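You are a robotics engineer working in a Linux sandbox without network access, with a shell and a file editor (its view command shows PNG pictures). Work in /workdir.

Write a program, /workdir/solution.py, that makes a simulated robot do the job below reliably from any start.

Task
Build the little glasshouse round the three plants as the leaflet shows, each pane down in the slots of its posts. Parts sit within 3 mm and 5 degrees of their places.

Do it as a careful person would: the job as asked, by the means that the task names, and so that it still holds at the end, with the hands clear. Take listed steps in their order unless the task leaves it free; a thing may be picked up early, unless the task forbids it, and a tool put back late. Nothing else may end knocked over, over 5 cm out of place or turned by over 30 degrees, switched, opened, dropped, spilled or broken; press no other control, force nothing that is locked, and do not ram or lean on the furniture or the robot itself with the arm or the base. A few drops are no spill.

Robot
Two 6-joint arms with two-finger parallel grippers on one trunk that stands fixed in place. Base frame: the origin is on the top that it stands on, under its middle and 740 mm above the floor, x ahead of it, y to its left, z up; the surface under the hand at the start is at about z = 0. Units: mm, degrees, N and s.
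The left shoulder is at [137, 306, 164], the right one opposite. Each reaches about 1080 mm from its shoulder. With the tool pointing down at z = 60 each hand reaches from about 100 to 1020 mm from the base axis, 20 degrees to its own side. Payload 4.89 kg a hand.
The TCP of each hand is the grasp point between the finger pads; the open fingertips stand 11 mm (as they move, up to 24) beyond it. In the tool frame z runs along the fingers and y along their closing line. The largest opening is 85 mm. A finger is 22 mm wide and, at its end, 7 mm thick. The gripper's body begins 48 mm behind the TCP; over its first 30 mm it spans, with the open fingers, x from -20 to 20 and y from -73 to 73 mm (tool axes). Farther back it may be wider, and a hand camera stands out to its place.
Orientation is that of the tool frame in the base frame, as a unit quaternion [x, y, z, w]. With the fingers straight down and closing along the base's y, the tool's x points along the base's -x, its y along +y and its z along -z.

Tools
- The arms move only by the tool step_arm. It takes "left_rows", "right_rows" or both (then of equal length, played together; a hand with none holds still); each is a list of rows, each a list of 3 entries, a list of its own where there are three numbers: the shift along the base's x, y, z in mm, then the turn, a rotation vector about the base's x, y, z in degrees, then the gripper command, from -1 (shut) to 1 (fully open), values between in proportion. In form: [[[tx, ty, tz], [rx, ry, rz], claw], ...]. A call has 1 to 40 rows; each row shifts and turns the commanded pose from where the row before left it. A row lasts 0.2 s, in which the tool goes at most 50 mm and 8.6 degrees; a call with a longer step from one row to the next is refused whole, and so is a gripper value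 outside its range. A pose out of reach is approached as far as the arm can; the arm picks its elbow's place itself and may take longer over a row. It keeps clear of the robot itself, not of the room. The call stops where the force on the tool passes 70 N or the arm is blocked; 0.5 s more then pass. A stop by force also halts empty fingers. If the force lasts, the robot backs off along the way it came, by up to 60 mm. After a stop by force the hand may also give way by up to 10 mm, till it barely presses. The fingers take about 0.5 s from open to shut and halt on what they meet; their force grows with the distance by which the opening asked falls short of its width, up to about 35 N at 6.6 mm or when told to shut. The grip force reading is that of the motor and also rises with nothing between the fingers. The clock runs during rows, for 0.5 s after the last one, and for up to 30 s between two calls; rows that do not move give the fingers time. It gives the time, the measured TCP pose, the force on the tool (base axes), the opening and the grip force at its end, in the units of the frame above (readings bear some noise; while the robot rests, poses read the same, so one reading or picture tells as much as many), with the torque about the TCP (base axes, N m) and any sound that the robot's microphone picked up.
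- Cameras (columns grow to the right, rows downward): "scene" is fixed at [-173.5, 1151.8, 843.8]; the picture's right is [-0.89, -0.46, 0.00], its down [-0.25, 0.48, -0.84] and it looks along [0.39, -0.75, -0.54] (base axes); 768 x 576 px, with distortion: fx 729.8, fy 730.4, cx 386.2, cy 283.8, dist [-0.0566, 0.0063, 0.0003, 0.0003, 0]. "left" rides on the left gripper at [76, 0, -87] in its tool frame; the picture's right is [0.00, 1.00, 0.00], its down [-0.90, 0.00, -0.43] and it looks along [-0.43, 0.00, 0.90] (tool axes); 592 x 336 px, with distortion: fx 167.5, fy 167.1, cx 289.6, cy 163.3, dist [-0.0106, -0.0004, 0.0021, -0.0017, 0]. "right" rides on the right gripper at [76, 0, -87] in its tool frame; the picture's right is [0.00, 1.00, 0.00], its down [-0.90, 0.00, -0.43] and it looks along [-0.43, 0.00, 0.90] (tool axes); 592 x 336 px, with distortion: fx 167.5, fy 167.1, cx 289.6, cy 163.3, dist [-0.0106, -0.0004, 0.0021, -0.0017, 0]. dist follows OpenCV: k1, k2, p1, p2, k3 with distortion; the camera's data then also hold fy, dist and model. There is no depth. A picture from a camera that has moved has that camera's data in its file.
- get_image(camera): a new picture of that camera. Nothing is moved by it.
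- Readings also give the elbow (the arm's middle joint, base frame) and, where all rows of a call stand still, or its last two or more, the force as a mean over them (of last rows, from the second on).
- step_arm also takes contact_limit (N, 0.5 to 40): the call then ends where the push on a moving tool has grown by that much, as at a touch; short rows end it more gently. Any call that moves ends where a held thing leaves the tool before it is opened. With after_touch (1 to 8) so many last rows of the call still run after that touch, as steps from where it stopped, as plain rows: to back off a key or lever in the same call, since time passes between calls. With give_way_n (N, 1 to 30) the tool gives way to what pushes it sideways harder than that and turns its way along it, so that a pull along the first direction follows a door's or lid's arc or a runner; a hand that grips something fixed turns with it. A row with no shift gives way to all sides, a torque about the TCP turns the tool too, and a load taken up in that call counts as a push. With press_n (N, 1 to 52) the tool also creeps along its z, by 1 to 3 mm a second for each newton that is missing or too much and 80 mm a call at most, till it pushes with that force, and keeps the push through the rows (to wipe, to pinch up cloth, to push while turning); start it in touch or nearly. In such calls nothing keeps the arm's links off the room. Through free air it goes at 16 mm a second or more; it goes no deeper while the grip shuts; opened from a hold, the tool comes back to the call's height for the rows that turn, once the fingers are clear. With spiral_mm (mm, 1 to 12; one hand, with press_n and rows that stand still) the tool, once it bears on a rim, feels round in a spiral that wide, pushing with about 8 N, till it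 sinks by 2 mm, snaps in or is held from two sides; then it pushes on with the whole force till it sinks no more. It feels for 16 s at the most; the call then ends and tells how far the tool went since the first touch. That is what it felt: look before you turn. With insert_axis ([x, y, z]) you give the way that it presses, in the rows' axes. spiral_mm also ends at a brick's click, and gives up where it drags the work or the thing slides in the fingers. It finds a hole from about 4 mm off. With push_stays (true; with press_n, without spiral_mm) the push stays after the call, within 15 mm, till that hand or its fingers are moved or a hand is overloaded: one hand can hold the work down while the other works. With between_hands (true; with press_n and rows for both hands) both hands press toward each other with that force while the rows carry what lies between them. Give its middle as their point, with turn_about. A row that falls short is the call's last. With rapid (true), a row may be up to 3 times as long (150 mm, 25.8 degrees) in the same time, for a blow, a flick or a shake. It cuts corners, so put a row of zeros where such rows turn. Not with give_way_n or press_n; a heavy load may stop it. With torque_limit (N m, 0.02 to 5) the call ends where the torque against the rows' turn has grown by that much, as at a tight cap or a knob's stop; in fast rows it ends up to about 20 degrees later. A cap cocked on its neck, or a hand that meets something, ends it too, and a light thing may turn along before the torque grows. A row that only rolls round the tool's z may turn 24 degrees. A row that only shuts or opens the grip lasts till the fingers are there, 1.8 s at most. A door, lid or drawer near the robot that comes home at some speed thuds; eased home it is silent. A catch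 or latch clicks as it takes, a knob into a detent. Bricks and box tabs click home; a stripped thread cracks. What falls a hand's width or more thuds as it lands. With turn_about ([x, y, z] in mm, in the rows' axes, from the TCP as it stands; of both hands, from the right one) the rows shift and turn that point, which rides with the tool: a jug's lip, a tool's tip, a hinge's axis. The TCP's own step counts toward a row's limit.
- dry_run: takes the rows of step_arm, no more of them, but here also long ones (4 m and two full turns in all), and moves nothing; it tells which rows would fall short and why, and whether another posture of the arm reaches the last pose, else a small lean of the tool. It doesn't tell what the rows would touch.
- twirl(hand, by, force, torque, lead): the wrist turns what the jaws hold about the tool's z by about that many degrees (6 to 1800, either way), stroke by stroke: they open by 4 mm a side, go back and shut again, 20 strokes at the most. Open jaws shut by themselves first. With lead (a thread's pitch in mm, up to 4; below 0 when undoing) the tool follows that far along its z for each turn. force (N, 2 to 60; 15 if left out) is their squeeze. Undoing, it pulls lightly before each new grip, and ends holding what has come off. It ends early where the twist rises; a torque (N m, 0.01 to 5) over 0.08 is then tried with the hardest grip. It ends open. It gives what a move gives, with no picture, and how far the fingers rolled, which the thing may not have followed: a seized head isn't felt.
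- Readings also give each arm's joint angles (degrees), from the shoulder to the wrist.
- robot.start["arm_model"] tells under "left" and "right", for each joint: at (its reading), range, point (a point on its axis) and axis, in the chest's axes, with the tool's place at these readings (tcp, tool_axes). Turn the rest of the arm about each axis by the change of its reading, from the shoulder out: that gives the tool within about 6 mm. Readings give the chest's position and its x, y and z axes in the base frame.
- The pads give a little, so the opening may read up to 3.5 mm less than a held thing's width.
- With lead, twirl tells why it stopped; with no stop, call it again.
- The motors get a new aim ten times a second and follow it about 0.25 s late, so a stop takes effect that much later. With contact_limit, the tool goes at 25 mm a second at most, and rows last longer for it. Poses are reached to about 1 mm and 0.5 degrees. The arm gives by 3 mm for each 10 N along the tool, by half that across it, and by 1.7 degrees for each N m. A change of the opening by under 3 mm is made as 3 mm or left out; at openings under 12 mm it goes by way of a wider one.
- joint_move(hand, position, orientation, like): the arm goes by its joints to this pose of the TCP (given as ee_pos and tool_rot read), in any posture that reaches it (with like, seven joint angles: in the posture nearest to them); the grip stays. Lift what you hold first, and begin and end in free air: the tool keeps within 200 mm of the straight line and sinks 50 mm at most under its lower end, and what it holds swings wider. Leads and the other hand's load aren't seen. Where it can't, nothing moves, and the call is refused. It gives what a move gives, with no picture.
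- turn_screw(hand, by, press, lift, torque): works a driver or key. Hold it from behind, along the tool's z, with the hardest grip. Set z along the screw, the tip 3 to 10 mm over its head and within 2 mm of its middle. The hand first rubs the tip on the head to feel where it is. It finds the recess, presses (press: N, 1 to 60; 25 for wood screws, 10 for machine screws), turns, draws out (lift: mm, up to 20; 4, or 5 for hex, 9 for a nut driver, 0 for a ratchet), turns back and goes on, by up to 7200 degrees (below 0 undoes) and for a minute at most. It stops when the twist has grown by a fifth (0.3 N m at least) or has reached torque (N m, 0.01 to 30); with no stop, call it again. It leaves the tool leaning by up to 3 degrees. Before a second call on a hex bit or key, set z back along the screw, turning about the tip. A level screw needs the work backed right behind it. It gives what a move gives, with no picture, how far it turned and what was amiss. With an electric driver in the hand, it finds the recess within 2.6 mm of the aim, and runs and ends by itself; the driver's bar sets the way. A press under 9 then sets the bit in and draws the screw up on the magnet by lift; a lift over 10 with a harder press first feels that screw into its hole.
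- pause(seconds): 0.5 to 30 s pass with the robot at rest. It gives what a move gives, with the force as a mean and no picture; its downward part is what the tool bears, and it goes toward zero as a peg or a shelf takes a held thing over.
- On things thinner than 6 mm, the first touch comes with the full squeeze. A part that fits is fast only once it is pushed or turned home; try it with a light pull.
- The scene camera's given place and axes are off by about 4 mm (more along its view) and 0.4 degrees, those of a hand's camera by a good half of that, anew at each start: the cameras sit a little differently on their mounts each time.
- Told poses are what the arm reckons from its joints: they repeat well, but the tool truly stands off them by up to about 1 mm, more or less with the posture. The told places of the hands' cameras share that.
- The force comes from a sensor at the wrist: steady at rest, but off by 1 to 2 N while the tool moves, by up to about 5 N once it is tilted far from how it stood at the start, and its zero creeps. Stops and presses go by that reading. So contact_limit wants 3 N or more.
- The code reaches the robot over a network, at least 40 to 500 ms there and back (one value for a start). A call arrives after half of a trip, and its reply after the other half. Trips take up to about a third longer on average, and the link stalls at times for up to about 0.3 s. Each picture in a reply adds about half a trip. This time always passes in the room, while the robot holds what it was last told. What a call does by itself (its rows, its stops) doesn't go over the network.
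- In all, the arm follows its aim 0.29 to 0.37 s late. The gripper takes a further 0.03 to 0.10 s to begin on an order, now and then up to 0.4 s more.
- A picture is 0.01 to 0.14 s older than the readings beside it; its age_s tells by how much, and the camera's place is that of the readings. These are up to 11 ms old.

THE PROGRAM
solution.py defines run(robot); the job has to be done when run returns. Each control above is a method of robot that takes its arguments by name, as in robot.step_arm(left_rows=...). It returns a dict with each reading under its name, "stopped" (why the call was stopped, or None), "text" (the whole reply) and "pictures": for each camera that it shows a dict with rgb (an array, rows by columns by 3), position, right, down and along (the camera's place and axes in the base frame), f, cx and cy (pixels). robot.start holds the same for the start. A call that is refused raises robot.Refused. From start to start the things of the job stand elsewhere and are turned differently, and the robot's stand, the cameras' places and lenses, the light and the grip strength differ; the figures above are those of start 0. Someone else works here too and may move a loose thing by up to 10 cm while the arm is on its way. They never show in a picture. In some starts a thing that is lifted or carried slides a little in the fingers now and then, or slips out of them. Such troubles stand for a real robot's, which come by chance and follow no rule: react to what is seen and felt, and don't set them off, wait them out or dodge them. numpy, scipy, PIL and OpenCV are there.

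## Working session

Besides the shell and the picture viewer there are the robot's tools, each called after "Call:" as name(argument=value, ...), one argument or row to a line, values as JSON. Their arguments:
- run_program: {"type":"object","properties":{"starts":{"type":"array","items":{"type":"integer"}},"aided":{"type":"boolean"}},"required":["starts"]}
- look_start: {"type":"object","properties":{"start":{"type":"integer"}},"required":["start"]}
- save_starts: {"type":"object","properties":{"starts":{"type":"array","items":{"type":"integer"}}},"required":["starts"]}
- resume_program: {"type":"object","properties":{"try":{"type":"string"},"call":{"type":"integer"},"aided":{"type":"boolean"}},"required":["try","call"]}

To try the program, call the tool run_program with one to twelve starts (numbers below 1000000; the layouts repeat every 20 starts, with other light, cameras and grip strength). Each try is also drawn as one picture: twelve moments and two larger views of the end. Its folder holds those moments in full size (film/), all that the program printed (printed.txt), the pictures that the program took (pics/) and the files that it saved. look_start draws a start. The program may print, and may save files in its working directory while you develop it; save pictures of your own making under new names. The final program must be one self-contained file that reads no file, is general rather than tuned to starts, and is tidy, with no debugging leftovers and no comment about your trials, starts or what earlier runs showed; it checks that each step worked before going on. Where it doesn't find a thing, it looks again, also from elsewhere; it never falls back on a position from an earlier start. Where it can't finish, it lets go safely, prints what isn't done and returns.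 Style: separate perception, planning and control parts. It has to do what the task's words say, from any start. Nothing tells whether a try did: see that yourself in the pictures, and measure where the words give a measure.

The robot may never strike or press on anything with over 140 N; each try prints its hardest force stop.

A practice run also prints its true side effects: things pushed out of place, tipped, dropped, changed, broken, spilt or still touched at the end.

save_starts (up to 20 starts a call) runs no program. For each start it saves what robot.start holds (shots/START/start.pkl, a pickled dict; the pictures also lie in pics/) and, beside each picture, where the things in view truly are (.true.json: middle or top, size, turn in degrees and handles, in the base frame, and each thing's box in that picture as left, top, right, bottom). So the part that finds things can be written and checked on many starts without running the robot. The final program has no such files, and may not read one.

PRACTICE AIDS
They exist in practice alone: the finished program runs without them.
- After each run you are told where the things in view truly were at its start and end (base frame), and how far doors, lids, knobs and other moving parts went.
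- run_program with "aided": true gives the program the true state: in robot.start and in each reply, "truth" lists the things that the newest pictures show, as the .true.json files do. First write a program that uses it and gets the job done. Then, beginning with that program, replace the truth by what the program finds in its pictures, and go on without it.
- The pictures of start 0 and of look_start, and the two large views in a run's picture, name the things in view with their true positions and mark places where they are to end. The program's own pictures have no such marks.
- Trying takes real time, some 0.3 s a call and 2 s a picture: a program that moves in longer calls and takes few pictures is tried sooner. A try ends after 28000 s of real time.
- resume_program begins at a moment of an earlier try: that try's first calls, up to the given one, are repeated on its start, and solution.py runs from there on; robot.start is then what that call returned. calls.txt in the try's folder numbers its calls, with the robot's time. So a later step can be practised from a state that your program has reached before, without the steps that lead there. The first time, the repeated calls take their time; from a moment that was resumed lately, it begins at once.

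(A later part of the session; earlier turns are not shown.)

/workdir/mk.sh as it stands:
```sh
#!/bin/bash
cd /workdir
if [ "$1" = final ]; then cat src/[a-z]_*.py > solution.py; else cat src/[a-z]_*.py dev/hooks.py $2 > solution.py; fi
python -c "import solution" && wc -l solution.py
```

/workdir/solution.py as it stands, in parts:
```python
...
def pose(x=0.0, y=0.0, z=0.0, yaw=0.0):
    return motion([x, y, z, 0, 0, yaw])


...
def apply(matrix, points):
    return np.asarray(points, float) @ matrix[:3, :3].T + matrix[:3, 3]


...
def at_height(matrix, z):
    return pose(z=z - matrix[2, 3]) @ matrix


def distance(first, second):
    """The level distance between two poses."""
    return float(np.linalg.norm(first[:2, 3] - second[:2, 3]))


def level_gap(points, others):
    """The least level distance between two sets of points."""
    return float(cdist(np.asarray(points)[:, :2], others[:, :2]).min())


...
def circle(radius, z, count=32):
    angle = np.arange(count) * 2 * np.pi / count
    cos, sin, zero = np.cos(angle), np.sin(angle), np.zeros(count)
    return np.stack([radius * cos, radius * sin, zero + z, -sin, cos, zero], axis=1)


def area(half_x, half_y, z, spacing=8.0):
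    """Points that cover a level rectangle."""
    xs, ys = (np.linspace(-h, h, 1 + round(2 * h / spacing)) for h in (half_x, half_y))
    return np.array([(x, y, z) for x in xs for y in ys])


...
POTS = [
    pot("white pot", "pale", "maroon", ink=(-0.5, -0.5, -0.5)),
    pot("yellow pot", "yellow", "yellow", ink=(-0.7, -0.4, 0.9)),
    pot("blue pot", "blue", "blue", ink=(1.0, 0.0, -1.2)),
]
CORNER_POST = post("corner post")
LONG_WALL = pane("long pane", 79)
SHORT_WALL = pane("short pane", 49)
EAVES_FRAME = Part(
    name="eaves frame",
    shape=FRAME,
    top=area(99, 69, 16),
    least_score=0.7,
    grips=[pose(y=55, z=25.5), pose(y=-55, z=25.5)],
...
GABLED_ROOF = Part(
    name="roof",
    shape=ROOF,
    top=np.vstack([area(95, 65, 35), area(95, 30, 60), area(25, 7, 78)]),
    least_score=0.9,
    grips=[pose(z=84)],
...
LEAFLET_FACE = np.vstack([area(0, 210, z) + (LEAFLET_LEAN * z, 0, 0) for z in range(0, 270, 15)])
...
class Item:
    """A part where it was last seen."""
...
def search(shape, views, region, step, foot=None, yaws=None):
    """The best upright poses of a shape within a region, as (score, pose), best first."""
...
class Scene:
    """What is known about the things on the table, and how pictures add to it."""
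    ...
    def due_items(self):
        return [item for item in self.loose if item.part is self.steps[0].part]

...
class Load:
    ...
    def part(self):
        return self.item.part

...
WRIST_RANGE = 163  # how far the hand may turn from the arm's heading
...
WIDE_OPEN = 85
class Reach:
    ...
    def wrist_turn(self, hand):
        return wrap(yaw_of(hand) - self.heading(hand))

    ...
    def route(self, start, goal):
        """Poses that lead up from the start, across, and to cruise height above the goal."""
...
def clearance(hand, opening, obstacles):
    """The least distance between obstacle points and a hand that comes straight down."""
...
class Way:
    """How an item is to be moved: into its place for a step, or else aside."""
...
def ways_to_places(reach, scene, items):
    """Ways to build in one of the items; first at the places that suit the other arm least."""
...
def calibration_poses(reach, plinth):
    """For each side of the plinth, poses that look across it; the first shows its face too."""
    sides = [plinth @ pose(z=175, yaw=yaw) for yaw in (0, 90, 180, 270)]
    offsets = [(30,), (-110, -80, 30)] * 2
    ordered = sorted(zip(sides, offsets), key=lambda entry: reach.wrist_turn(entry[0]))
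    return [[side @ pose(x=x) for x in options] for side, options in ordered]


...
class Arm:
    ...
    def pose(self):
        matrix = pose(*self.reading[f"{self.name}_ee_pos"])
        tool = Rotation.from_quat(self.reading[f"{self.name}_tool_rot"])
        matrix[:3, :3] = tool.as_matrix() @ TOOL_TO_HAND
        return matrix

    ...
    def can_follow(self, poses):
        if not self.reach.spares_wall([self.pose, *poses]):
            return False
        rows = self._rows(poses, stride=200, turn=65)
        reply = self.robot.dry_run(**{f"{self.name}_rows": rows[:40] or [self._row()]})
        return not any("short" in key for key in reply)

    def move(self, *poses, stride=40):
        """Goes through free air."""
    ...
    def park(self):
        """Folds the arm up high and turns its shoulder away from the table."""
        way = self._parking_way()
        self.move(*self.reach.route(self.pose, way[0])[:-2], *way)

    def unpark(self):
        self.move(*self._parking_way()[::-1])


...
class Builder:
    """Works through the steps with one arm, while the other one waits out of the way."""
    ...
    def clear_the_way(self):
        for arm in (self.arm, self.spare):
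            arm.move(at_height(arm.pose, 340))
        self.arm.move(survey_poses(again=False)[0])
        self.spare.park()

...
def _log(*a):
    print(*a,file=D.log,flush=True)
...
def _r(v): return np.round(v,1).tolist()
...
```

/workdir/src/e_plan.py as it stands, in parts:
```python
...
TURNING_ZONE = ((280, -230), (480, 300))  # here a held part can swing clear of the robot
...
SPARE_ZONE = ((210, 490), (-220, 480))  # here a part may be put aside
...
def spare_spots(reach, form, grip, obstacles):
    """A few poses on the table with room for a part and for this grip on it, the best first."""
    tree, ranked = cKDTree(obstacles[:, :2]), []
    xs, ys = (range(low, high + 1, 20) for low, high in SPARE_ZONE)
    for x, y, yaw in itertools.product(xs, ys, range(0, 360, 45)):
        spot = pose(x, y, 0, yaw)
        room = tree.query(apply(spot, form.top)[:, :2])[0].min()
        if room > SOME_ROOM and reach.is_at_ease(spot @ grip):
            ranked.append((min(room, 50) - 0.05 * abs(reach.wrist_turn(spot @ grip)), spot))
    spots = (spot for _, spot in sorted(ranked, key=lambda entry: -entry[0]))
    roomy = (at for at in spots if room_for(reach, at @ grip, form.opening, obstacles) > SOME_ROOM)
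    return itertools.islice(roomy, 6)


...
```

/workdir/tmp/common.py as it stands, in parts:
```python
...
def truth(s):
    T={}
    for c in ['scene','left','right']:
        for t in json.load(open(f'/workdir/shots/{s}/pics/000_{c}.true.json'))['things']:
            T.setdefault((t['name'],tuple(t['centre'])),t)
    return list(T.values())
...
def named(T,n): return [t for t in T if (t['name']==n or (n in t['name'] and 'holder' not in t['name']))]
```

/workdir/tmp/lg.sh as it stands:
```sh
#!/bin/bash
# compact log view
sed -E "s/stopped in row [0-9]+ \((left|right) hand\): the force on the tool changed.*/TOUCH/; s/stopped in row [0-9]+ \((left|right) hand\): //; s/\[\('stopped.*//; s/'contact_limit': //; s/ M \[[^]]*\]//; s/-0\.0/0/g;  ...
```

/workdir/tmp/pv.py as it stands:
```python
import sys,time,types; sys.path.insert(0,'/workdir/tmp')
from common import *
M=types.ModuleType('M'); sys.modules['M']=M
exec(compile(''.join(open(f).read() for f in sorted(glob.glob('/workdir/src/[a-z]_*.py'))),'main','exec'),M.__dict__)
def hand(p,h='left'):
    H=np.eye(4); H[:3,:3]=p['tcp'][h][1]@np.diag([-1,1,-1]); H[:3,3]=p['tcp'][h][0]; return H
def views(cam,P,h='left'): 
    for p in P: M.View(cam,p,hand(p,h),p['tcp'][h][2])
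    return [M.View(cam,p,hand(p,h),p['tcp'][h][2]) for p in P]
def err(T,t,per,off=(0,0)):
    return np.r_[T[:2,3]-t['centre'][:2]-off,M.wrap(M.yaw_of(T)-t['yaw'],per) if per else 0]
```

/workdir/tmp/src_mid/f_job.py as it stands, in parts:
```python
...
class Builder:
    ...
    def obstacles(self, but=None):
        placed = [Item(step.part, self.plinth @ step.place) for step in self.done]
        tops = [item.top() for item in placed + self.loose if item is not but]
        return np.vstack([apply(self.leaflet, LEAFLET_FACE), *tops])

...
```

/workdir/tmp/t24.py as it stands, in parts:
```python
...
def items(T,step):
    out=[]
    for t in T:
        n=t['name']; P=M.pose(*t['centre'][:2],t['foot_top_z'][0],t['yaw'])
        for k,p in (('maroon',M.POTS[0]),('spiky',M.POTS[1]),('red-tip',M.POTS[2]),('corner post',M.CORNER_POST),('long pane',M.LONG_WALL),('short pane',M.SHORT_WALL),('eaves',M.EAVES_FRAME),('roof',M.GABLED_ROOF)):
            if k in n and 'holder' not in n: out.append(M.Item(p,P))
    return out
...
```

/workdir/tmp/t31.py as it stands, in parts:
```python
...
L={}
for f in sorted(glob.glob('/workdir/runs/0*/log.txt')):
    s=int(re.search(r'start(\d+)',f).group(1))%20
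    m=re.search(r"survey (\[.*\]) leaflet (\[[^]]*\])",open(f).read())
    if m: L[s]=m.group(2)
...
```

```bash
cd /workdir/tmp && cat > t32.py <<'EOF'
from pv import *
import re,ast
L={}
for f in sorted(glob.glob('/workdir/runs/0*/log.txt')):
    s=int(re.search(r'start(\d+)',f).group(1))%20; tx=open(f).read()
    m=re.search(r"survey (\[.*\]) leaflet (\[[^]]*\])",tx)
    if m:
        it=ast.literal_eval(m.group(1))
        if len(it)==13: L[s]=(it,ast.literal_eval(m.group(2)))
out=[]
for s in range(20):
    it,lf=L[s]; pl=named(truth(s),'plinth')[0]
    g=lambda k:[(p[0],p[1],p[-1]) for n,p in it if n.startswith(k)]
    posts=np.array(g('corn'),float); c=posts[:,:2].mean(0); d=posts[np.argmax(posts[:,1]),:2]-c
    lo,sh=np.array(g('long'),float),np.array(g('shor'),float); rc=np.r_[lo,sh][:,:2].mean(0); rd=lo[:,:2].mean(0)-sh[:,:2].mean(0)
    R=lambda v:[int(round(x)) for x in v]
    out.append(dict(plinth=R([*pl['centre'][:2],pl['yaw']]),holder=R([*c,np.degrees(np.arctan2(d[1],d[0]))]),rack=R([*rc,np.degrees(np.arctan2(rd[1],rd[0]))]),frame=R(g('eave')[0]),roof=R(g('roof')[0]),pots=[R(g(k)[0][:2]) for k in('whit','yell','blue')],leaflet=R(lf[:2])))
    print(s,out[-1]['holder'],out[-1]['rack'],end=' | ')
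open('/workdir/dev/layouts.py','w').write('\nLAYOUTS='+repr(out)+'\n')
EOF
python t32.py; cat > /workdir/dev/feas.py <<'EOF'

def _P(v,z=0): return pose(v[0],v[1],z,v[2] if len(v)>2 else 0)
def _feet(L):
    F=[apply(_P(L['plinth']),area(105,75,0)),apply(_P(L['holder']),area(100,25,0)),apply(_P(L['rack']),area(80,90,0)),apply(_P(L['frame']),area(99,69,0)),apply(_P(L['roof']),area(95,65,0))]
    return F+[apply(_P(p),circle(22,0)[:,:3]) for p in L['pots']]+[apply(_P(L['leaflet']),area(70,210,0)+(70,0,0))]
def _gaps(L):
    F=_feet(L); return np.array([[level_gap(a,b) if a is not b else 999 for b in F] for a in F])
def _scene(L):
    S=Scene(); S.plinth=_P(L['plinth']); S.leaflet=_P(L['leaflet'])
    S.loose=[Item(p,_P(v)) for p,v in zip(POTS,L['pots'])]+[Item(CORNER_POST,_P(L['holder'],7)@pose(x)) for x in(-75,-25,25,75)]
    S.loose+=[Item(p,_P(L['rack'],6)@pose(x,0,0,90)) for p,x in((LONG_WALL,60),(LONG_WALL,20),(SHORT_WALL,-20),(SHORT_WALL,-60))]
    S.loose+=[Item(EAVES_FRAME,_P(L['frame'])),Item(GABLED_ROOF,_P(L['roof']))]
    S.stands=[apply(at_height(i.pose,0),i.part.stand) for i in S.loose if i.part.stand is not None]
    return S
def _random(rng,least):
    while True:
        B=LAYOUTS[rng.integers(20)]; L={'leaflet':B['leaflet']}
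        for k,sy in(('plinth',60),('holder',12),('rack',20),('frame',90),('roof',8)):
            L[k]=[round(v) for v in np.array(B[k])+rng.normal(0,1,3)*(25,25,sy)]
        L['pots']=[[round(v) for v in np.array(p)+rng.normal(0,30,2)] for p in B['pots']]
        F=np.vstack(_feet(L)[:-1])
        if (_gaps(L).min(axis=1)>=least).all() and F[:,1].min()>-540 and min(level_gap(F,np.array([b]))-r for b,r in(((60,420),95),((60,-420),95),((0,0),90)))>0: return L
def _build(b):
    rng=np.random.default_rng(int(b.arm.reading['left_ee_pos'][0]*10)); b.clear_the_way(); b.arm.move(pose(400,60,265))
    b.arm.reach.wall=b.spare.reach.wall=-545
    least=np.min([_gaps(L).min(axis=1) for L in LAYOUTS],axis=0); _log('least',_r(least)); least=np.minimum(least,30)
    todo=[]
    def first(S): return next(filter(b.is_feasible,ways_to_places(b.arm.reach,S,S.due_items())),None)
    def possible(h): return abs(b.arm.reach.wrist_turn(h))<WRIST_RANGE and b.arm.can_follow([*b.arm.reach.route(b.arm.pose,h),h])
    def cal(S): return sum(any(possible(h) for h in o if clearance(h,WIDE_OPEN,apply(S.leaflet,LEAFLET_FACE))>15) for o in calibration_poses(b.arm.reach,S.plinth))
    for n in range(NLAY):
        L=_random(rng,least); S=_scene(L); res=''; c=cal(S)
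        while S.steps:
            w=first(S); res+='l' if w else '?'
            if not w:
                T=Scene(); T.__dict__.update({k:(list(v) if isinstance(v,list) else v) for k,v in S.__dict__.items()}); todo.append((n,T,L))
                w=Way(min(S.due_items(),key=lambda i:distance(i.pose,pose(60,420))),None,None,None,step=S.steps[0])
            S.steps.remove(w.step); S.loose.remove(w.item)
        _log('LAY',n,res,'cal',c)
    b.arm.park(); b.arm,b.spare=b.spare,b.arm; b.arm.unpark(); b.arm.move(pose(400,60,265))
    for n,S,L in todo:
        w=first(S); _log('RIGHT',n,13-len(S.steps),'ok' if w else 'FAIL '+repr(L))
Builder.build=_build
NLAY=12
EOF
cd /workdir && cat dev/layouts.py dev/feas.py > tmp/feas_all.py && ./mk.sh dev tmp/feas_all.py && python -c "
import solution as M, numpy as np, time
least=np.min([M._gaps(L).min(axis=1) for L in M.LAYOUTS],axis=0); print(least.round()); t=time.time(); rng=np.random.default_rng(0)
for k in range(3): print(M._random(rng,np.minimum(least,30)))
print(time.time()-t)"
```

```text
0 [498, 377, 90] [364, 372, -4] | 1 [474, 160, 90] [308, 228, 17] | 2 [472, 266, 85] [314, 302, -30] | 3 [448, 302, 100] [287, 242, -28] | 4 [504, 277, 90] [294, 260, 26] | 5 [496, 349, 90] [382, 350, -1] | 6 [550, 263, 90] [328, 262, 14] | 7 [477, 199, 88] [350, 266, -4] | 8 [502, 320, 96] [312, 304, 11] | 9 [399, 128, 105] [248, 210, 2] | 10 [540, 269, 84] [344, 289, -9] | 11 [535, 278, 83] [300, 267, 12] | 12 [446, 244, 109] [246, 208, 8] | 13 [494, 161, 91] [376, 266, 1] | 14 [501, 401, 77] [284, 380, 25] | 15 [498, 351, 90] [376, 374, -8] | 16 [389, 303, 94] [261, 318, -2] | 17 [480, 272, 85] [252, 194, 31] | 18 [495, 139, 74] [273, 212, 14] | 19 [562, 213, 96] [370, 186, -4] | 1746 solution.py
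[12.  5.  5. 16.  1. 21. 24. 25.  1.]
{'leaflet': [535, -30], 'plinth': [172, 43, 88], 'holder': [427, 299, 100], 'rack': [295, 331, 19], 'frame': [182, -215, 54], 'roof': [473, -209, 80], 'pots': [[444, 146], [387, 30], [557, 310]]}
{'leaflet': [590, -130], 'plinth': [253, -132, 42], 'holder': [471, 130, 50], 'rack': [287, 233, 25], 'frame': [279, -421, 135], 'roof': [516, -289, 102], 'pots': [[440, -122], [363, 452], [281, 49]]}
{'leaflet': [585, -180], 'plinth': [229, -17, -48], 'holder': [518, 337, 92], 'rack': [315, 242, 49], 'frame': [264, -341, -139], 'roof': [490, -292, -294], 'pots': [[431, -116], [512, 3], [399, 124]]}
0.9478940963745117
```

```bash
cd /workdir && sed -i 's/^NLAY=12/NLAY=60/' dev/feas.py && cat dev/layouts.py dev/feas.py > tmp/feas_all.py && ./mk.sh dev tmp/feas_all.py
```

```text
1746 solution.py
```

Call:
run_program(
  starts=[0,1],
  aided=true,
)

```text
start 0: the program ran to its end; ended at 282 s after 1066 calls; force stops 0; side effects: none; picture: runs/027_start0/film.png
truly, at the start (base frame, mm): slate plinth middle [213.0, 101.0, 12.0], turned -67.0 degrees; small maroon houseleek middle [422.0, 75.0, 31.0], turned -149.0 degrees; small spiky haworthia middle [516.0, 135.0, 33.0], turned -52.0 degrees; small red-tipped echeveria middle [492.0, 219.0, 29.0], turned -31.0 degrees; corner post middle [498.0, 451.0, 70.0], turned -90.0 degrees; corner post middle [499.0, 401.0, 70.0], turned -90.0 degrees; corner post middle [499.0, 351.0, 70.0], turned -90.0 degrees; corner post middle [499.0, 301.0, 70.0], turned -90.0 degrees; long pane middle [423.0, 369.0, 56.0], turned -93.0 degrees; long pane middle [383.0, 371.0, 56.0], turned -93.0 degrees; short pane middle [343.0, 373.0, 56.0], turned -93.0 degrees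; short pane middle [303.0, 375.0, 56.0], turned -93.0 degrees; eaves frame middle [248.0, -245.0, 8.0], turned 46.0 degrees; gabled roof middle [496.0, -188.0, 39.0], turned -94.0 degrees; glasshouse leaflet middle [687.0, 1.0, 133.0], turned -90.0 degrees; corner post holder middle [499.0, 376.0, 11.0], turned -90.0 degrees
truly, at the end (base frame, mm): slate plinth middle [213.0, 101.0, 12.0], turned -67.0 degrees; small maroon houseleek middle [422.0, 75.0, 31.0], turned -149.0 degrees; small spiky haworthia middle [516.0, 135.0, 33.0], turned -52.0 degrees; small red-tipped echeveria middle [492.0, 219.0, 29.0], turned -31.0 degrees; corner post middle [498.0, 451.0, 70.0], turned -90.0 degrees; corner post middle [499.0, 401.0, 70.0], turned -90.0 degrees; corner post middle [499.0, 351.0, 70.0], turned -90.0 degrees; corner post middle [499.0, 301.0, 70.0], turned -90.0 degrees; long pane middle [423.0, 369.0, 56.0], turned -93.0 degrees; long pane middle [383.0, 371.0, 56.0], turned -93.0 degrees; short pane middle [343.0, 373.0, 56.0], turned -93.0 degrees; short pane middle [303.0, 375.0, 56.0], turned -93.0 degrees; eaves frame middle [248.0, -245.0, 8.0], turned 46.0 degrees; gabled roof middle [496.0, -188.0, 39.0], turned -94.0 degrees; glasshouse leaflet middle [687.0, 1.0, 133.0], turned -90.0 degrees; pane holder middle [361.0, 372.0, 11.0], turned -93.0 degrees
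The glasshouse is built.

start 1: the program ran to its end; ended at 412 s after 1103 calls; force stops 0; side effects: none; picture: runs/027_start1/film.png
truly, at the start (base frame, mm): slate plinth middle [296.0, -24.0, 12.0], turned -93.0 degrees; small maroon houseleek middle [129.0, -116.0, 31.0], turned -170.0 degrees; small spiky haworthia middle [463.0, -59.0, 33.0], turned -179.0 degrees; small red-tipped echeveria middle [580.0, 98.0, 29.0], turned -131.0 degrees; corner post middle [475.0, 235.0, 70.0], turned -90.0 degrees; corner post middle [475.0, 185.0, 70.0], turned -90.0 degrees; corner post middle [476.0, 135.0, 70.0], turned -90.0 degrees; corner post middle [476.0, 85.0, 70.0], turned -90.0 degrees; long pane middle [366.0, 245.0, 56.0], turned -74.0 degrees; long pane middle [328.0, 234.0, 56.0], turned -74.0 degrees; short pane middle [289.0, 223.0, 56.0], turned -74.0 degrees; short pane middle [251.0, 212.0, 56.0], turned -74.0 degrees; eaves frame middle [234.0, -320.0, 8.0], turned -111.0 degrees; gabled roof middle [442.0, -307.0, 39.0], turned -87.0 degrees; glasshouse leaflet middle [631.0, -184.0, 133.0], turned -90.0 degrees; corner post holder middle [475.0, 160.0, 11.0], turned -90.0 degrees
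truly, at the end (base frame, mm): slate plinth middle [296.0, -24.0, 12.0], turned -93.0 degrees; small maroon houseleek middle [129.0, -116.0, 31.0], turned -170.0 degrees; small spiky haworthia middle [463.0, -59.0, 33.0], turned -179.0 degrees; small red-tipped echeveria middle [580.0, 98.0, 29.0], turned -131.0 degrees; corner post middle [475.0, 235.0, 70.0], turned -90.0 degrees; corner post middle [475.0, 185.0, 70.0], turned -90.0 degrees; corner post middle [476.0, 135.0, 70.0], turned -90.0 degrees; corner post middle [476.0, 85.0, 70.0], turned -90.0 degrees; long pane middle [366.0, 245.0, 56.0], turned -74.0 degrees; long pane middle [328.0, 234.0, 56.0], turned -74.0 degrees; short pane middle [289.0, 223.0, 56.0], turned -74.0 degrees; short pane middle [251.0, 212.0, 56.0], turned -74.0 degrees; eaves frame middle [234.0, -320.0, 8.0], turned -111.0 degrees; gabled roof middle [442.0, -307.0, 39.0], turned -87.0 degrees; corner post holder middle [475.0, 160.0, 11.0], turned -90.0 degrees; pane holder middle [307.0, 228.0, 11.0], turned -74.0 degrees
The glasshouse is built.
```

```bash
cd /workdir; cat runs/027_start[01]/log.txt | grep '^LAY' | awk '{print $3,$5}' | sort | uniq -c | sort -rn; grep -h '^RIGHT' runs/027_start[01]/log.txt | grep FAIL | cut -c1-260;  grep -h '^RIGHT' runs/027_start[01]/log.txt | grep -c ok
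```

```text
     61 lllllllllllll 4
     30 lllllllllllll 3
      6 llllllllllll? 4
      5 llllllllll?ll 4
      5 lllllllll??ll 4
      4 llllllllll?ll 3
      3 llllllllllll? 3
      2 l?lllllllllll 4
      1 llllllllll?l? 4
      1 llllllllll?l? 3
      1 lllllllll??ll 3
      1 l?llllllllll? 3
38
```

```bash
cd /workdir && for r in runs/02[2-6]_*; do tmp/lg.sh $(basename $r) 220 | awk -v r=$(basename $r) '/WAY/{w=$0} /DONE|INJECT/{w=""} /left the tool|has slipped out/{ if($0 ~ /call/) print r, substr(w,6,90), "||", substr($0,10,60)}'; done; echo; cat runs/02[2-6]_*/log.txt | grep WAY | sed -E 's/.*(pot|post) (lies|up).*grip \[[^]]*\] ([0-9]+) -> (lies|up).*/\1 \2 \3 \4/' | sort | uniq -c
```

```text
023_start114  left blue pot lies [498 122 0 90] grip [16 0 26 0] 40 -> up [480 40 0 -90] || l t 219.8 {} [480.7 80.3 85.4] F [-0.2 0.1 -0.3] gap 39.1 th
024_start102  left corner post lies [380 -120 0 0] grip [45 0 26 0] 40 -> up [500 40 0 -45] || l t 589.4 {} [436.3 -85.0 265.5] F [-1.3 -0.8 0.3] gap 0.0 t
024_start102  left corner post lies [380 -120 0 0] grip [45 0 26 0] 40 -> up [500 40 0 -45] || l t 664.8 {} [426.1 -120.9 50.8] F [0.9 -0.1 -1.0] gap 0.0 t
024_start102  left corner post lies [385 -120 0 178] grip [-40 0 25 180] 0 -> lies [380 -120 0 0] || l t 714.3 {} [425.2 -122.8 175.8] F [-0.7 0.4 -0.3] gap 0.0 
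026_start114  left corner post lies [470 100 0 -90] grip [45 0 26 0] 40 -> up [490 100 0 0] || l t 534.3 {} [470.3 56.2 176.3] F [1.1 -1.2 -0.8] gap 0.0 th
026_start114  left corner post lies [454 72 0 87] grip [45 0 26 0] 40 -> up [490 100 0 0] || l t 580.4 {} [455.9 116.3 50.9] F [-0.8 1.0 -0.2] gap 0.0 th
026_start117  left yellow pot lies [310 480 0 45] grip [16 0 26 0] 40 -> up [490 480 0 45] || l t 234.0 {} [315.1 404.1 85.1] F [0.1 -0.5 -0.2] gap 38.8 t

     12 post lies 0 lies
     15 post lies 40 up
     12 pot lies 0 lies
     10 pot lies 25 lies
     19 pot lies 40 up
```

```bash
cd /workdir/tmp && cat ed.py && python - <<'EOF'
p='/workdir/src/e_plan.py'; s=open(p).read()
old='''    tree, ranked = cKDTree(obstacles[:, :2]), []
    xs, ys = (range(low, high + 1, 20) for low, high in SPARE_ZONE)
'''
new='''    tree, ranked = cKDTree(obstacles[:, :2]), []
    xs, ys = (range(low, high + 1, 20) for low, high in SPARE_ZONE)
    middle = pose(*np.mean(TURNING_ZONE, axis=0))
'''
assert old in s; s=s.replace(old,new)
old='''            ranked.append((min(room, 50) - 0.05 * abs(reach.wrist_turn(spot @ grip)), spot))
'''
new='''            effort = abs(reach.wrist_turn(spot @ grip)) + distance(spot, middle)
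            ranked.append((min(room, 45) - 0.05 * effort, spot))
'''
assert old in s; s=s.replace(old,new); open(p,'w').write(s)
EOF
cd /workdir && ./mk.sh dev && awk 'length>105' src/*.py | wc -l
```

```text
def sub(p,a,b):
    p='/workdir/'+p; s=open(p).read(); assert s.count(a)>=1,(p,a); open(p,'w').write(s.replace(a,b))
def between(p,a,b,new):
    p='/workdir/'+p; s=open(p).read(); i=s.index(a); j=s.index(b,i) if b else len(s); open(p,'w').write(s[:i]+new+s[j:])
1702 solution.py
0
```

Call:
run_program(
  starts=[200,201,202,203,204,205,206,207,214,219],
  aided=true,
)

```text
start 200: the program ran to its end; ended at 883 s after 450 calls; force stops 0; side effects: none; picture: runs/028_start200/film.png
truly, at the start (base frame, mm): slate plinth middle [213.0, 101.0, 12.0], turned -67.0 degrees; small maroon houseleek middle [422.0, 75.0, 31.0], turned -149.0 degrees; small spiky haworthia middle [516.0, 135.0, 33.0], turned -52.0 degrees; small red-tipped echeveria middle [492.0, 219.0, 29.0], turned -31.0 degrees; corner post middle [498.0, 451.0, 70.0], turned -90.0 degrees; corner post middle [499.0, 401.0, 70.0], turned -90.0 degrees; corner post middle [499.0, 351.0, 70.0], turned -90.0 degrees; corner post middle [499.0, 301.0, 70.0], turned -90.0 degrees; long pane middle [423.0, 369.0, 56.0], turned -93.0 degrees; long pane middle [383.0, 371.0, 56.0], turned -93.0 degrees; short pane middle [343.0, 373.0, 56.0], turned -93.0 degrees; short pane middle [303.0, 375.0, 56.0], turned -93.0 degrees; eaves frame middle [248.0, -245.0, 8.0], turned 46.0 degrees; gabled roof middle [496.0, -188.0, 39.0], turned -94.0 degrees; glasshouse leaflet middle [687.0, 1.0, 133.0], turned -90.0 degrees; corner post holder middle [499.0, 376.0, 11.0],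 turned -90.0 degrees
truly, at the end (base frame, mm): slate plinth middle [213.0, 101.0, 12.0], turned -67.0 degrees; small maroon houseleek middle [192.0, 149.0, 37.0], turned 154.0 degrees; small spiky haworthia middle [212.0, 101.0, 39.0], turned -29.0 degrees; small red-tipped echeveria middle [233.0, 53.0, 35.0], turned 171.0 degrees; corner post middle [129.0, 158.0, 69.0], turned -67.0 degrees; corner post middle [296.0, 45.0, 69.0], turned -157.0 degrees; corner post middle [230.0, 201.0, 69.0], turned -67.0 degrees; corner post middle [196.0, 1.0, 69.0], turned -157.0 degrees; long pane middle [163.0, 79.0, 74.0], turned 113.0 degrees; long pane middle [263.0, 122.0, 74.0], turned 113.0 degrees; short pane middle [245.0, 23.0, 74.0], turned -157.0 degrees; short pane middle [180.0, 179.0, 74.0], turned -157.0 degrees; eaves frame middle [213.0, 101.0, 132.0], turned 113.0 degrees; gabled roof middle [214.0, 100.0, 172.0], turned -67.0 degrees; pane holder middle [368.0, 372.0, 11.0], turned -93.0 degrees
Setback: the short pane has moved.
The glasshouse is built.

start 201: the program ran to its end; ended at 806 s after 524 calls; force stops 0; side effects: none; picture: runs/028_start201/film.png
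truly, at the start (base frame, mm): slate plinth middle [296.0, -24.0, 12.0], turned -93.0 degrees; small maroon houseleek middle [129.0, -116.0, 31.0], turned -170.0 degrees; small spiky haworthia middle [463.0, -59.0, 33.0], turned -179.0 degrees; small red-tipped echeveria middle [580.0, 98.0, 29.0], turned -131.0 degrees; corner post middle [475.0, 235.0, 70.0], turned -90.0 degrees; corner post middle [475.0, 185.0, 70.0], turned -90.0 degrees; corner post middle [476.0, 135.0, 70.0], turned -90.0 degrees; corner post middle [476.0, 85.0, 70.0], turned -90.0 degrees; long pane middle [366.0, 245.0, 56.0], turned -74.0 degrees; long pane middle [328.0, 234.0, 56.0], turned -74.0 degrees; short pane middle [289.0, 223.0, 56.0], turned -74.0 degrees; short pane middle [251.0, 212.0, 56.0], turned -74.0 degrees; eaves frame middle [234.0, -320.0, 8.0], turned -111.0 degrees; gabled roof middle [442.0, -307.0, 39.0], turned -87.0 degrees; glasshouse leaflet middle [631.0, -184.0, 133.0], turned -90.0 degrees; potted ball-shaped echeveria middle [667.0, 375.0, 42.0], turned -88.0 degrees
truly, at the end (base frame, mm): slate plinth middle [296.0, -24.0, 12.0], turned -93.0 degrees; small maroon houseleek middle [299.0, 28.0, 37.0], turned -71.0 degrees; small spiky haworthia middle [296.0, -24.0, 39.0], turned 98.0 degrees; small red-tipped echeveria middle [293.0, -77.0, 35.0], turned -133.0 degrees; corner post middle [346.0, -112.0, 69.0], turned -3.0 degrees; corner post middle [236.0, -106.0, 69.0], turned -3.0 degrees; corner post middle [356.0, 57.0, 69.0], turned -93.0 degrees; corner post middle [247.0, 63.0, 69.0], turned -3.0 degrees; long pane middle [351.0, -28.0, 74.0], turned -93.0 degrees; long pane middle [241.0, -21.0, 74.0], turned -93.0 degrees;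 short pane middle [302.0, 60.0, 74.0], turned -3.0 degrees; short pane middle [292.0, -109.0, 74.0], turned -3.0 degrees; eaves frame middle [296.0, -25.0, 132.0], turned -93.0 degrees; gabled roof middle [296.0, -25.0, 172.0], turned -93.0 degrees; corner post holder middle [476.0, 160.0, 11.0], turned -90.0 degrees; glasshouse leaflet middle [631.0, -184.0, 133.0], turned -90.0 degrees
Setback: the white pot has moved.
Setback: the eaves frame has swung round in the fingers.
Setback: a part has slipped out of the fingers.
The glasshouse is built.

start 202: the program ran to its end; ended at 703 s after 441 calls; force stops 0; side effects: none; picture: runs/028_start202/film.png
truly, at the start (base frame, mm): slate plinth middle [347.0, 50.0, 12.0], turned -90.0 degrees; small maroon houseleek middle [197.0, 92.0, 31.0], turned 143.0 degrees; small spiky haworthia middle [470.0, -18.0, 33.0], turned 131.0 degrees; small red-tipped echeveria middle [530.0, 419.0, 29.0], turned -133.0 degrees; corner post middle [477.0, 342.0, 70.0], turned -95.0 degrees; corner post middle [473.0, 292.0, 70.0], turned -95.0 degrees; corner post middle [469.0, 242.0, 70.0], turned -95.0 degrees; corner post middle [465.0, 192.0, 70.0], turned -95.0 degrees; long pane middle [362.0, 275.0, 56.0], turned -122.0 degrees; long pane middle [328.0, 296.0, 56.0], turned -122.0 degrees; short pane middle [294.0, 317.0, 56.0], turned -122.0 degrees; short pane middle [261.0, 338.0, 56.0], turned -122.0 degrees; eaves frame middle [173.0, -186.0, 8.0], turned 147.0 degrees; gabled roof middle [476.0, -309.0, 39.0], turned -83.0 degrees; glasshouse leaflet middle [664.0, 61.0, 133.0], turned -91.0 degrees; pane holder middle [310.0, 307.0, 11.0], turned -122.0 degrees
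truly, at the end (base frame, mm): slate plinth middle [347.0, 50.0, 12.0], turned -90.0 degrees; small maroon houseleek middle [348.0, 101.0, 37.0], turned -117.0 degrees; small spiky haworthia middle [347.0, 50.0, 39.0], turned 41.0 degrees; small red-tipped echeveria middle [346.0, -2.0, 35.0], turned -102.0 degrees; corner post middle [402.0, 135.0, 69.0], turned -89.0 degrees; corner post middle [402.0, -35.0, 69.0], turned -180.0 degrees; corner post middle [292.0, 135.0, 69.0], turned 0.0 degrees; corner post middle [292.0, -35.0, 69.0], turned 0.0 degrees; long pane middle [292.0, 50.0, 74.0], turned 90.0 degrees; long pane middle [402.0, 50.0, 74.0], turned 90.0 degrees; short pane middle [347.0, 135.0, 74.0], turned -180.0 degrees; short pane middle [346.0, -36.0, 74.0], turned -180.0 degrees; eaves frame middle [347.0, 50.0, 132.0], turned 90.0 degrees; gabled roof middle [347.0, 51.0, 172.0], turned -90.0 degrees; glasshouse leaflet middle [664.0, 61.0, 133.0], turned -91.0 degrees; corner post holder middle [471.0, 267.0, 11.0], turned -95.0 degrees
The glasshouse is built.

start 203: the program ran to its end; ended at 683 s after 447 calls; force stops 0; side effects: none; picture: runs/028_start203/film.png
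truly, at the start (base frame, mm): slate plinth middle [351.0, 5.0, 12.0], turned -94.0 degrees; small maroon houseleek middle [507.0, 31.0, 31.0], turned -84.0 degrees; small spiky haworthia middle [620.0, 227.0, 33.0], turned -61.0 degrees; small red-tipped echeveria middle [527.0, -55.0, 29.0], turned -1.0 degrees; corner post middle [437.0, 377.0, 70.0], turned -80.0 degrees; corner post middle [445.0, 327.0, 70.0], turned -80.0 degrees; corner post middle [454.0, 278.0, 70.0], turned -80.0 degrees; corner post middle [462.0, 229.0, 70.0], turned -80.0 degrees; long pane middle [338.0, 216.0, 56.0], turned -118.0 degrees; long pane middle [303.0, 235.0, 56.0], turned -118.0 degrees; short pane middle [268.0, 254.0, 56.0], turned -118.0 degrees; short pane middle [232.0, 273.0, 56.0], turned -118.0 degrees; eaves frame middle [257.0, -241.0, 8.0], turned 170.0 degrees; gabled roof middle [496.0, -254.0, 39.0], turned -90.0 degrees; glasshouse leaflet middle [686.0, -80.0, 133.0], turned -90.0 degrees; potted yellow-green haworthia middle [732.0, 330.0, 39.0], turned -81.0 degrees
truly, at the end (base frame, mm): slate plinth middle [351.0, 5.0, 12.0], turned -94.0 degrees; small maroon houseleek middle [355.0, 56.0, 37.0], turned 96.0 degrees; small spiky haworthia middle [351.0, 5.0, 39.0], turned -101.0 degrees; small red-tipped echeveria middle [347.0, -47.0, 35.0], turned -100.0 degrees; corner post middle [412.0, 85.0, 69.0], turned -94.0 degrees; corner post middle [302.0, 93.0, 69.0], turned -3.0 degrees; corner post middle [291.0, -77.0, 69.0], turned -4.0 degrees; corner post middle [400.0, -84.0, 69.0], turned -3.0 degrees; long pane middle [296.0, 8.0, 74.0], turned 86.0 degrees; long pane middle [406.0, 0.0, 74.0], turned 86.0 degrees; short pane middle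 [357.0, 89.0, 74.0], turned 177.0 degrees; short pane middle [346.0, -81.0, 74.0], turned 176.0 degrees; eaves frame middle [352.0, 5.0, 132.0], turned 86.0 degrees; gabled roof middle [352.0, 5.0, 172.0], turned -94.0 degrees; glasshouse leaflet middle [686.0, -80.0, 133.0], turned -90.0 degrees; pane holder middle [297.0, 238.0, 11.0], turned -118.0 degrees
The glasshouse is built.

start 204: the program ran to its end; ended at 974 s after 674 calls; force stops 0; side effects: none; picture: runs/028_start204/film.png
truly, at the start (base frame, mm): slate plinth middle [274.0, -60.0, 12.0], turned -124.0 degrees; small maroon houseleek middle [454.0, -130.0, 31.0], turned 105.0 degrees; small spiky haworthia middle [489.0, -6.0, 33.0], turned -77.0 degrees; small red-tipped echeveria middle [469.0, 95.0, 29.0], turned 71.0 degrees; corner post middle [505.0, 353.0, 70.0], turned -91.0 degrees; corner post middle [505.0, 303.0, 70.0], turned -91.0 degrees; corner post middle [504.0, 253.0, 70.0], turned -91.0 degrees; corner post middle [504.0, 203.0, 70.0], turned -91.0 degrees; long pane middle [349.0, 287.0, 56.0], turned -65.0 degrees; long pane middle [312.0, 270.0, 56.0], turned -65.0 degrees; short pane middle [276.0, 253.0, 56.0], turned -65.0 degrees; short pane middle [240.0, 236.0, 56.0], turned -65.0 degrees; eaves frame middle [260.0, -330.0, 8.0], turned 138.0 degrees; gabled roof middle [498.0, -292.0, 39.0], turned -86.0 degrees; glasshouse leaflet middle [683.0, -173.0, 133.0], turned -90.0 degrees; corner post holder middle [505.0, 278.0, 11.0], turned -91.0 degrees
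truly, at the end (base frame, mm): slate plinth middle [274.0, -60.0, 12.0], turned -124.0 degrees; small maroon houseleek middle [303.0, -17.0, 37.0], turned 61.0 degrees; small spiky haworthia middle [274.0, -59.0, 39.0], turned -151.0 degrees; small red-tipped echeveria middle [245.0, -102.0, 35.0], turned -93.0 degrees; corner post middle [276.0, 41.0, 69.0], turned -124.0 degrees; corner post middle [181.0, -99.0, 69.0], turned 147.0 degrees; corner post middle [367.0, -20.0, 69.0], turned -34.0 degrees; corner post middle [273.0, -161.0, 69.0], turned -34.0 degrees; long pane middle [228.0, -29.0, 74.0], turned -124.0 degrees; long pane middle [320.0, -90.0, 74.0], turned -124.0 degrees; short pane middle [227.0, -130.0, 74.0], turned -34.0 degrees; short pane middle [322.0, 11.0, 74.0], turned -34.0 degrees; eaves frame middle [274.0, -60.0, 132.0], turned 56.0 degrees; gabled roof middle [273.0, -60.0, 172.0], turned -124.0 degrees
Setback: the corner post does not sit in its place.
Setback: the corner post does not go into its seat.
The glasshouse is built.

start 205: the program ran to its end; ended at 686 s after 421 calls; force stops 0; side effects: none; picture: runs/028_start205/film.png
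truly, at the start (base frame, mm): slate plinth middle [235.0, 95.0, 12.0], turned 42.0 degrees; small maroon houseleek middle [501.0, 99.0, 31.0], turned -2.0 degrees; small spiky haworthia middle [461.0, 204.0, 33.0], turned -82.0 degrees; small red-tipped echeveria middle [610.0, 271.0, 29.0], turned 8.0 degrees; corner post middle [497.0, 425.0, 70.0], turned -90.0 degrees; corner post middle [497.0, 375.0, 70.0], turned -90.0 degrees; corner post middle [497.0, 325.0, 70.0], turned -90.0 degrees; corner post middle [497.0, 275.0, 70.0], turned -90.0 degrees; long pane middle [442.0, 352.0, 56.0], turned -90.0 degrees; long pane middle [402.0, 352.0, 56.0], turned -90.0 degrees; short pane middle [362.0, 352.0, 56.0], turned -90.0 degrees; short pane middle [322.0, 352.0, 56.0], turned -90.0 degrees; eaves frame middle [184.0, -183.0, 8.0], turned 155.0 degrees; gabled roof middle [502.0, -157.0, 39.0], turned -91.0 degrees; glasshouse leaflet middle [685.0, 19.0, 133.0], turned -90.0 degrees; pane holder middle [380.0, 352.0, 11.0], turned -90.0 degrees
truly, at the end (base frame, mm): slate plinth middle [235.0, 95.0, 12.0], turned 42.0 degrees; small maroon houseleek middle [197.0, 61.0, 37.0], turned -109.0 degrees; small spiky haworthia middle [235.0, 95.0, 39.0], turned -119.0 degrees; small red-tipped echeveria middle [273.0, 129.0, 35.0], turned 114.0 degrees; corner post middle [261.0, 193.0, 69.0], turned -138.0 degrees; corner post middle [135.0, 79.0, 69.0], turned 132.0 degrees; corner post middle [209.0, -3.0, 69.0], turned 132.0 degrees; corner post middle [335.0, 111.0, 69.0], turned -138.0 degrees; long pane middle [272.0, 54.0, 74.0], turned -138.0 degrees; long pane middle [198.0, 136.0, 74.0], turned -138.0 degrees; short pane middle [172.0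, 38.0, 74.0], turned 132.0 degrees; short pane middle [297.0, 152.0, 74.0], turned 132.0 degrees; eaves frame middle [235.0, 95.0, 132.0], turned -138.0 degrees; gabled roof middle [236.0, 95.0, 172.0], turned 42.0 degrees; pane holder middle [392.0, 352.0, 11.0], turned -90.0 degrees; corner post holder middle [496.0, 350.0, 11.0], turned -90.0 degrees
The glasshouse is built.

start 206: the program ran to its end; ended at 686 s after 448 calls; force stops 0; side effects: none; picture: runs/028_start206/film.png
truly, at the start (base frame, mm): slate plinth middle [369.0, 21.0, 12.0], turned -97.0 degrees; small maroon houseleek middle [523.0, -96.0, 31.0], turned -1.0 degrees; small spiky haworthia middle [181.0, -24.0, 33.0], turned -64.0 degrees; small red-tipped echeveria middle [529.0, 62.0, 29.0], turned -14.0 degrees; corner post middle [550.0, 337.0, 70.0], turned -89.0 degrees; corner post middle [550.0, 287.0, 70.0], turned -89.0 degrees; corner post middle [551.0, 237.0, 70.0], turned -89.0 degrees; corner post middle [552.0, 187.0, 70.0], turned -89.0 degrees; long pane middle [386.0, 276.0, 56.0], turned -77.0 degrees; long pane middle [347.0, 267.0, 56.0], turned -77.0 degrees; short pane middle [308.0, 258.0, 56.0], turned -77.0 degrees; short pane middle [269.0, 248.0, 56.0], turned -77.0 degrees; eaves frame middle [291.0, -263.0, 8.0], turned -162.0 degrees; gabled roof middle [498.0, -271.0, 39.0], turned -91.0 degrees; glasshouse leaflet middle [686.0, -80.0, 133.0], turned -90.0 degrees; corner post holder middle [551.0, 262.0, 11.0], turned -89.0 degrees
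truly, at the end (base frame, mm): slate plinth middle [369.0, 21.0, 12.0], turned -97.0 degrees; small maroon houseleek middle [376.0, 72.0, 37.0], turned 173.0 degrees; small spiky haworthia middle [368.0, 21.0, 39.0], turned -121.0 degrees; small red-tipped echeveria middle [362.0, -31.0, 35.0], turned -111.0 degrees; corner post middle [434.0, 98.0, 69.0], turned -97.0 degrees; corner post middle [304.0, -57.0, 69.0], turned 173.0 degrees; corner post middle [325.0, 112.0, 69.0], turned -7.0 degrees; corner post middle [413.0, -70.0, 69.0], turned -7.0 degrees; long pane middle [314.0, 28.0, 74.0], turned -97.0 degrees; long pane middle [424.0, 14.0, 74.0], turned -97.0 degrees; short pane middle [359.0, -63.0, 74.0], turned -7.0 degrees; short pane middle [380.0, 105.0, 74.0], turned -7.0 degrees; eaves frame middle [369.0, 21.0, 132.0], turned 83.0 degrees; gabled roof middle [369.0, 21.0, 172.0], turned -97.0 degrees; glasshouse leaflet middle [686.0, -80.0, 133.0], turned -90.0 degrees; pane holder middle [335.0, 264.0, 11.0], turned -76.0 degrees
The glasshouse is built.

start 207: the program ran to its end; ended at 982 s after 580 calls; force stops 0; side effects: none; picture: runs/028_start207/film.png
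truly, at the start (base frame, mm): slate plinth middle [239.0, 46.0, 12.0], turned 6.0 degrees; small maroon houseleek middle [557.0, 188.0, 31.0], turned 130.0 degrees; small spiky haworthia middle [511.0, 355.0, 33.0], turned 109.0 degrees; small red-tipped echeveria middle [445.0, 3.0, 29.0], turned -23.0 degrees; corner post middle [481.0, 273.0, 70.0], turned -92.0 degrees; corner post middle [479.0, 223.0, 70.0], turned -92.0 degrees; corner post middle [477.0, 173.0, 70.0], turned -92.0 degrees; corner post middle [475.0, 123.0, 70.0], turned -92.0 degrees; long pane middle [409.0, 260.0, 56.0], turned -94.0 degrees; long pane middle [370.0, 263.0, 56.0], turned -94.0 degrees; short pane middle [330.0, 266.0, 56.0], turned -94.0 degrees; short pane middle [290.0, 269.0, 56.0], turned -94.0 degrees; eaves frame middle [171.0, -222.0, 8.0], turned 173.0 degrees; gabled roof middle [486.0, -165.0, 39.0], turned -105.0 degrees; glasshouse leaflet middle [686.0, -80.0, 133.0], turned -90.0 degrees; corner post holder middle [478.0, 198.0, 11.0], turned -92.0 degrees
truly, at the end (base frame, mm): slate plinth middle [239.0, 46.0, 12.0], turned 6.0 degrees; small maroon houseleek middle [186.0, 40.0, 37.0], turned -53.0 degrees; small spiky haworthia middle [238.0, 46.0, 39.0], turned -127.0 degrees; small red-tipped echeveria middle [290.0, 51.0, 35.0], turned -117.0 degrees; corner post middle [148.0, 91.0, 69.0], turned -174.0 degrees; corner post middle [160.0, -18.0, 69.0], turned -84.0 degrees; corner post middle [329.0, 0.0, 69.0], turned -83.0 degrees; corner post middle [317.0, 110.0, 69.0], turned -174.0 degrees; long pane middle [244.0, -9.0, 74.0], turned 6.0 degrees; long pane middle [233.0, 100.0, 74.0], turned 6.0 degrees; short pane middle [153.0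, 37.0, 74.0], turned 96.0 degrees; short pane middle [322.0, 55.0, 74.0], turned 96.0 degrees; eaves frame middle [238.0, 46.0, 132.0], turned -174.0 degrees; gabled roof middle [239.0, 46.0, 172.0], turned 6.0 degrees; pane holder middle [361.0, 264.0, 11.0], turned -94.0 degrees; corner post holder middle [478.0, 198.0, 11.0], turned -92.0 degrees
Setback: the yellow pot does not go into its seat.
Setback: a part has slipped out of the fingers.
The glasshouse is built.

start 214: the program ran to its end; ended at 791 s after 452 calls; force stops 0; side effects: none; picture: runs/028_start214/film.png
truly, at the start (base frame, mm): slate plinth middle [320.0, 113.0, 12.0], turned 85.0 degrees; small maroon houseleek middle [533.0, 15.0, 31.0], turned -3.0 degrees; small spiky haworthia middle [486.0, 195.0, 33.0], turned -118.0 degrees; small red-tipped echeveria middle [497.0, 111.0, 29.0], turned 68.0 degrees; corner post middle [519.0, 472.0, 70.0], turned -103.0 degrees; corner post middle [508.0, 423.0, 70.0], turned -103.0 degrees; corner post middle [497.0, 375.0, 70.0], turned -103.0 degrees; corner post middle [485.0, 326.0, 70.0], turned -103.0 degrees; long pane middle [339.0, 408.0, 56.0], turned -63.0 degrees; long pane middle [303.0, 389.0, 56.0], turned -63.0 degrees; short pane middle [268.0, 371.0, 56.0], turned -63.0 degrees; short pane middle [232.0, 353.0, 56.0], turned -63.0 degrees; eaves frame middle [245.0, -172.0, 8.0], turned -154.0 degrees; gabled roof middle [459.0, -139.0, 39.0], turned -92.0 degrees; corner post holder middle [502.0, 399.0, 11.0], turned -103.0 degrees; glasshouse leaflet middle [686.0, 20.0, 133.0], turned -90.0 degrees
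truly, at the end (base frame, mm): slate plinth middle [320.0, 113.0, 12.0], turned 85.0 degrees; small maroon houseleek middle [316.0, 62.0, 37.0], turned -8.0 degrees; small spiky haworthia middle [320.0, 114.0, 39.0], turned 57.0 degrees; small red-tipped echeveria middle [325.0, 165.0, 35.0], turned -7.0 degrees; corner post middle [368.0, 24.0, 69.0], turned 176.0 degrees; corner post middle [381.0, 194.0, 69.0], turned -94.0 degrees; corner post middle [258.0, 33.0, 69.0], turned 175.0 degrees; corner post middle [272.0, 202.0, 69.0], turned 176.0 degrees; long pane middle [374.0, 110.0, 74.0], turned -95.0 degrees; long pane middle [265.0, 117.0, 74.0], turned -94.0 degrees; short pane middle [313.0, 28.0, 74.0], turned -4.0 degrees; short pane middle [327.0, 198.0, 74.0], turned -4.0 degrees; eaves frame middle [320.0, 113.0, 132.0], turned 85.0 degrees; gabled roof middle [319.0, 113.0, 172.0], turned -95.0 degrees; pane holder middle [292.0, 383.0, 11.0], turned -62.0 degrees; glasshouse leaflet middle [686.0, 20.0, 133.0], turned -90.0 degrees
The glasshouse is built.

start 219: the program ran to its end; ended at 774 s after 485 calls; force stops 0; side effects: none; picture: runs/028_start219/film.png
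truly, at the start (base frame, mm): slate plinth middle [320.0, -44.0, 12.0], turned -92.0 degrees; small maroon houseleek middle [499.0, -104.0, 31.0], turned 141.0 degrees; small spiky haworthia middle [152.0, 208.0, 33.0], turned -130.0 degrees; small red-tipped echeveria middle [454.0, 15.0, 29.0], turned 169.0 degrees; corner post middle [555.0, 286.0, 70.0], turned -84.0 degrees; corner post middle [560.0, 236.0, 70.0], turned -84.0 degrees; corner post middle [566.0, 187.0, 70.0], turned -84.0 degrees; corner post middle [572.0, 137.0, 70.0], turned -84.0 degrees; long pane middle [428.0, 181.0, 56.0], turned -94.0 degrees; long pane middle [388.0, 184.0, 56.0], turned -94.0 degrees; short pane middle [348.0, 187.0, 56.0], turned -94.0 degrees; short pane middle [308.0, 190.0, 56.0], turned -94.0 degrees; eaves frame middle [234.0, -337.0, 8.0], turned 126.0 degrees; gabled roof middle [480.0, -310.0, 39.0], turned -94.0 degrees; glasshouse leaflet middle [686.0, -130.0, 133.0], turned -90.0 degrees; corner post holder middle [563.0, 211.0, 11.0], turned -84.0 degrees
truly, at the end (base frame, mm): slate plinth middle [320.0, -44.0, 12.0], turned -92.0 degrees; small maroon houseleek middle [322.0, 8.0, 37.0], turned -40.0 degrees; small spiky haworthia middle [321.0, -45.0, 39.0], turned -112.0 degrees; small red-tipped echeveria middle [320.0, -96.0, 35.0], turned -122.0 degrees; corner post middle [373.0, -131.0, 69.0], turned -91.0 degrees; corner post middle [378.0, 39.0, 69.0], turned 179.0 degrees; corner post middle [267.0, 42.0, 69.0], turned 179.0 degrees; corner post middle [264.0, -128.0, 69.0], turned -2.0 degrees; long pane middle [266.0, -43.0, 74.0], turned -91.0 degrees; long pane middle [375.0, -45.0, 74.0], turned -91.0 degrees; short pane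 middle [319.0, -130.0, 74.0], turned -1.0 degrees; short pane middle [323.0, 40.0, 74.0], turned -1.0 degrees; eaves frame middle [321.0, -44.0, 132.0], turned 89.0 degrees; gabled roof middle [321.0, -43.0, 172.0], turned 89.0 degrees; pane holder middle [368.0, 186.0, 11.0], turned -94.0 degrees; glasshouse leaflet middle [686.0, -130.0, 133.0], turned -90.0 degrees
Setback: the short pane has moved.
Setback: the fingers did not close on the roof.
Setback: the roof has moved.
The glasshouse is built.
```

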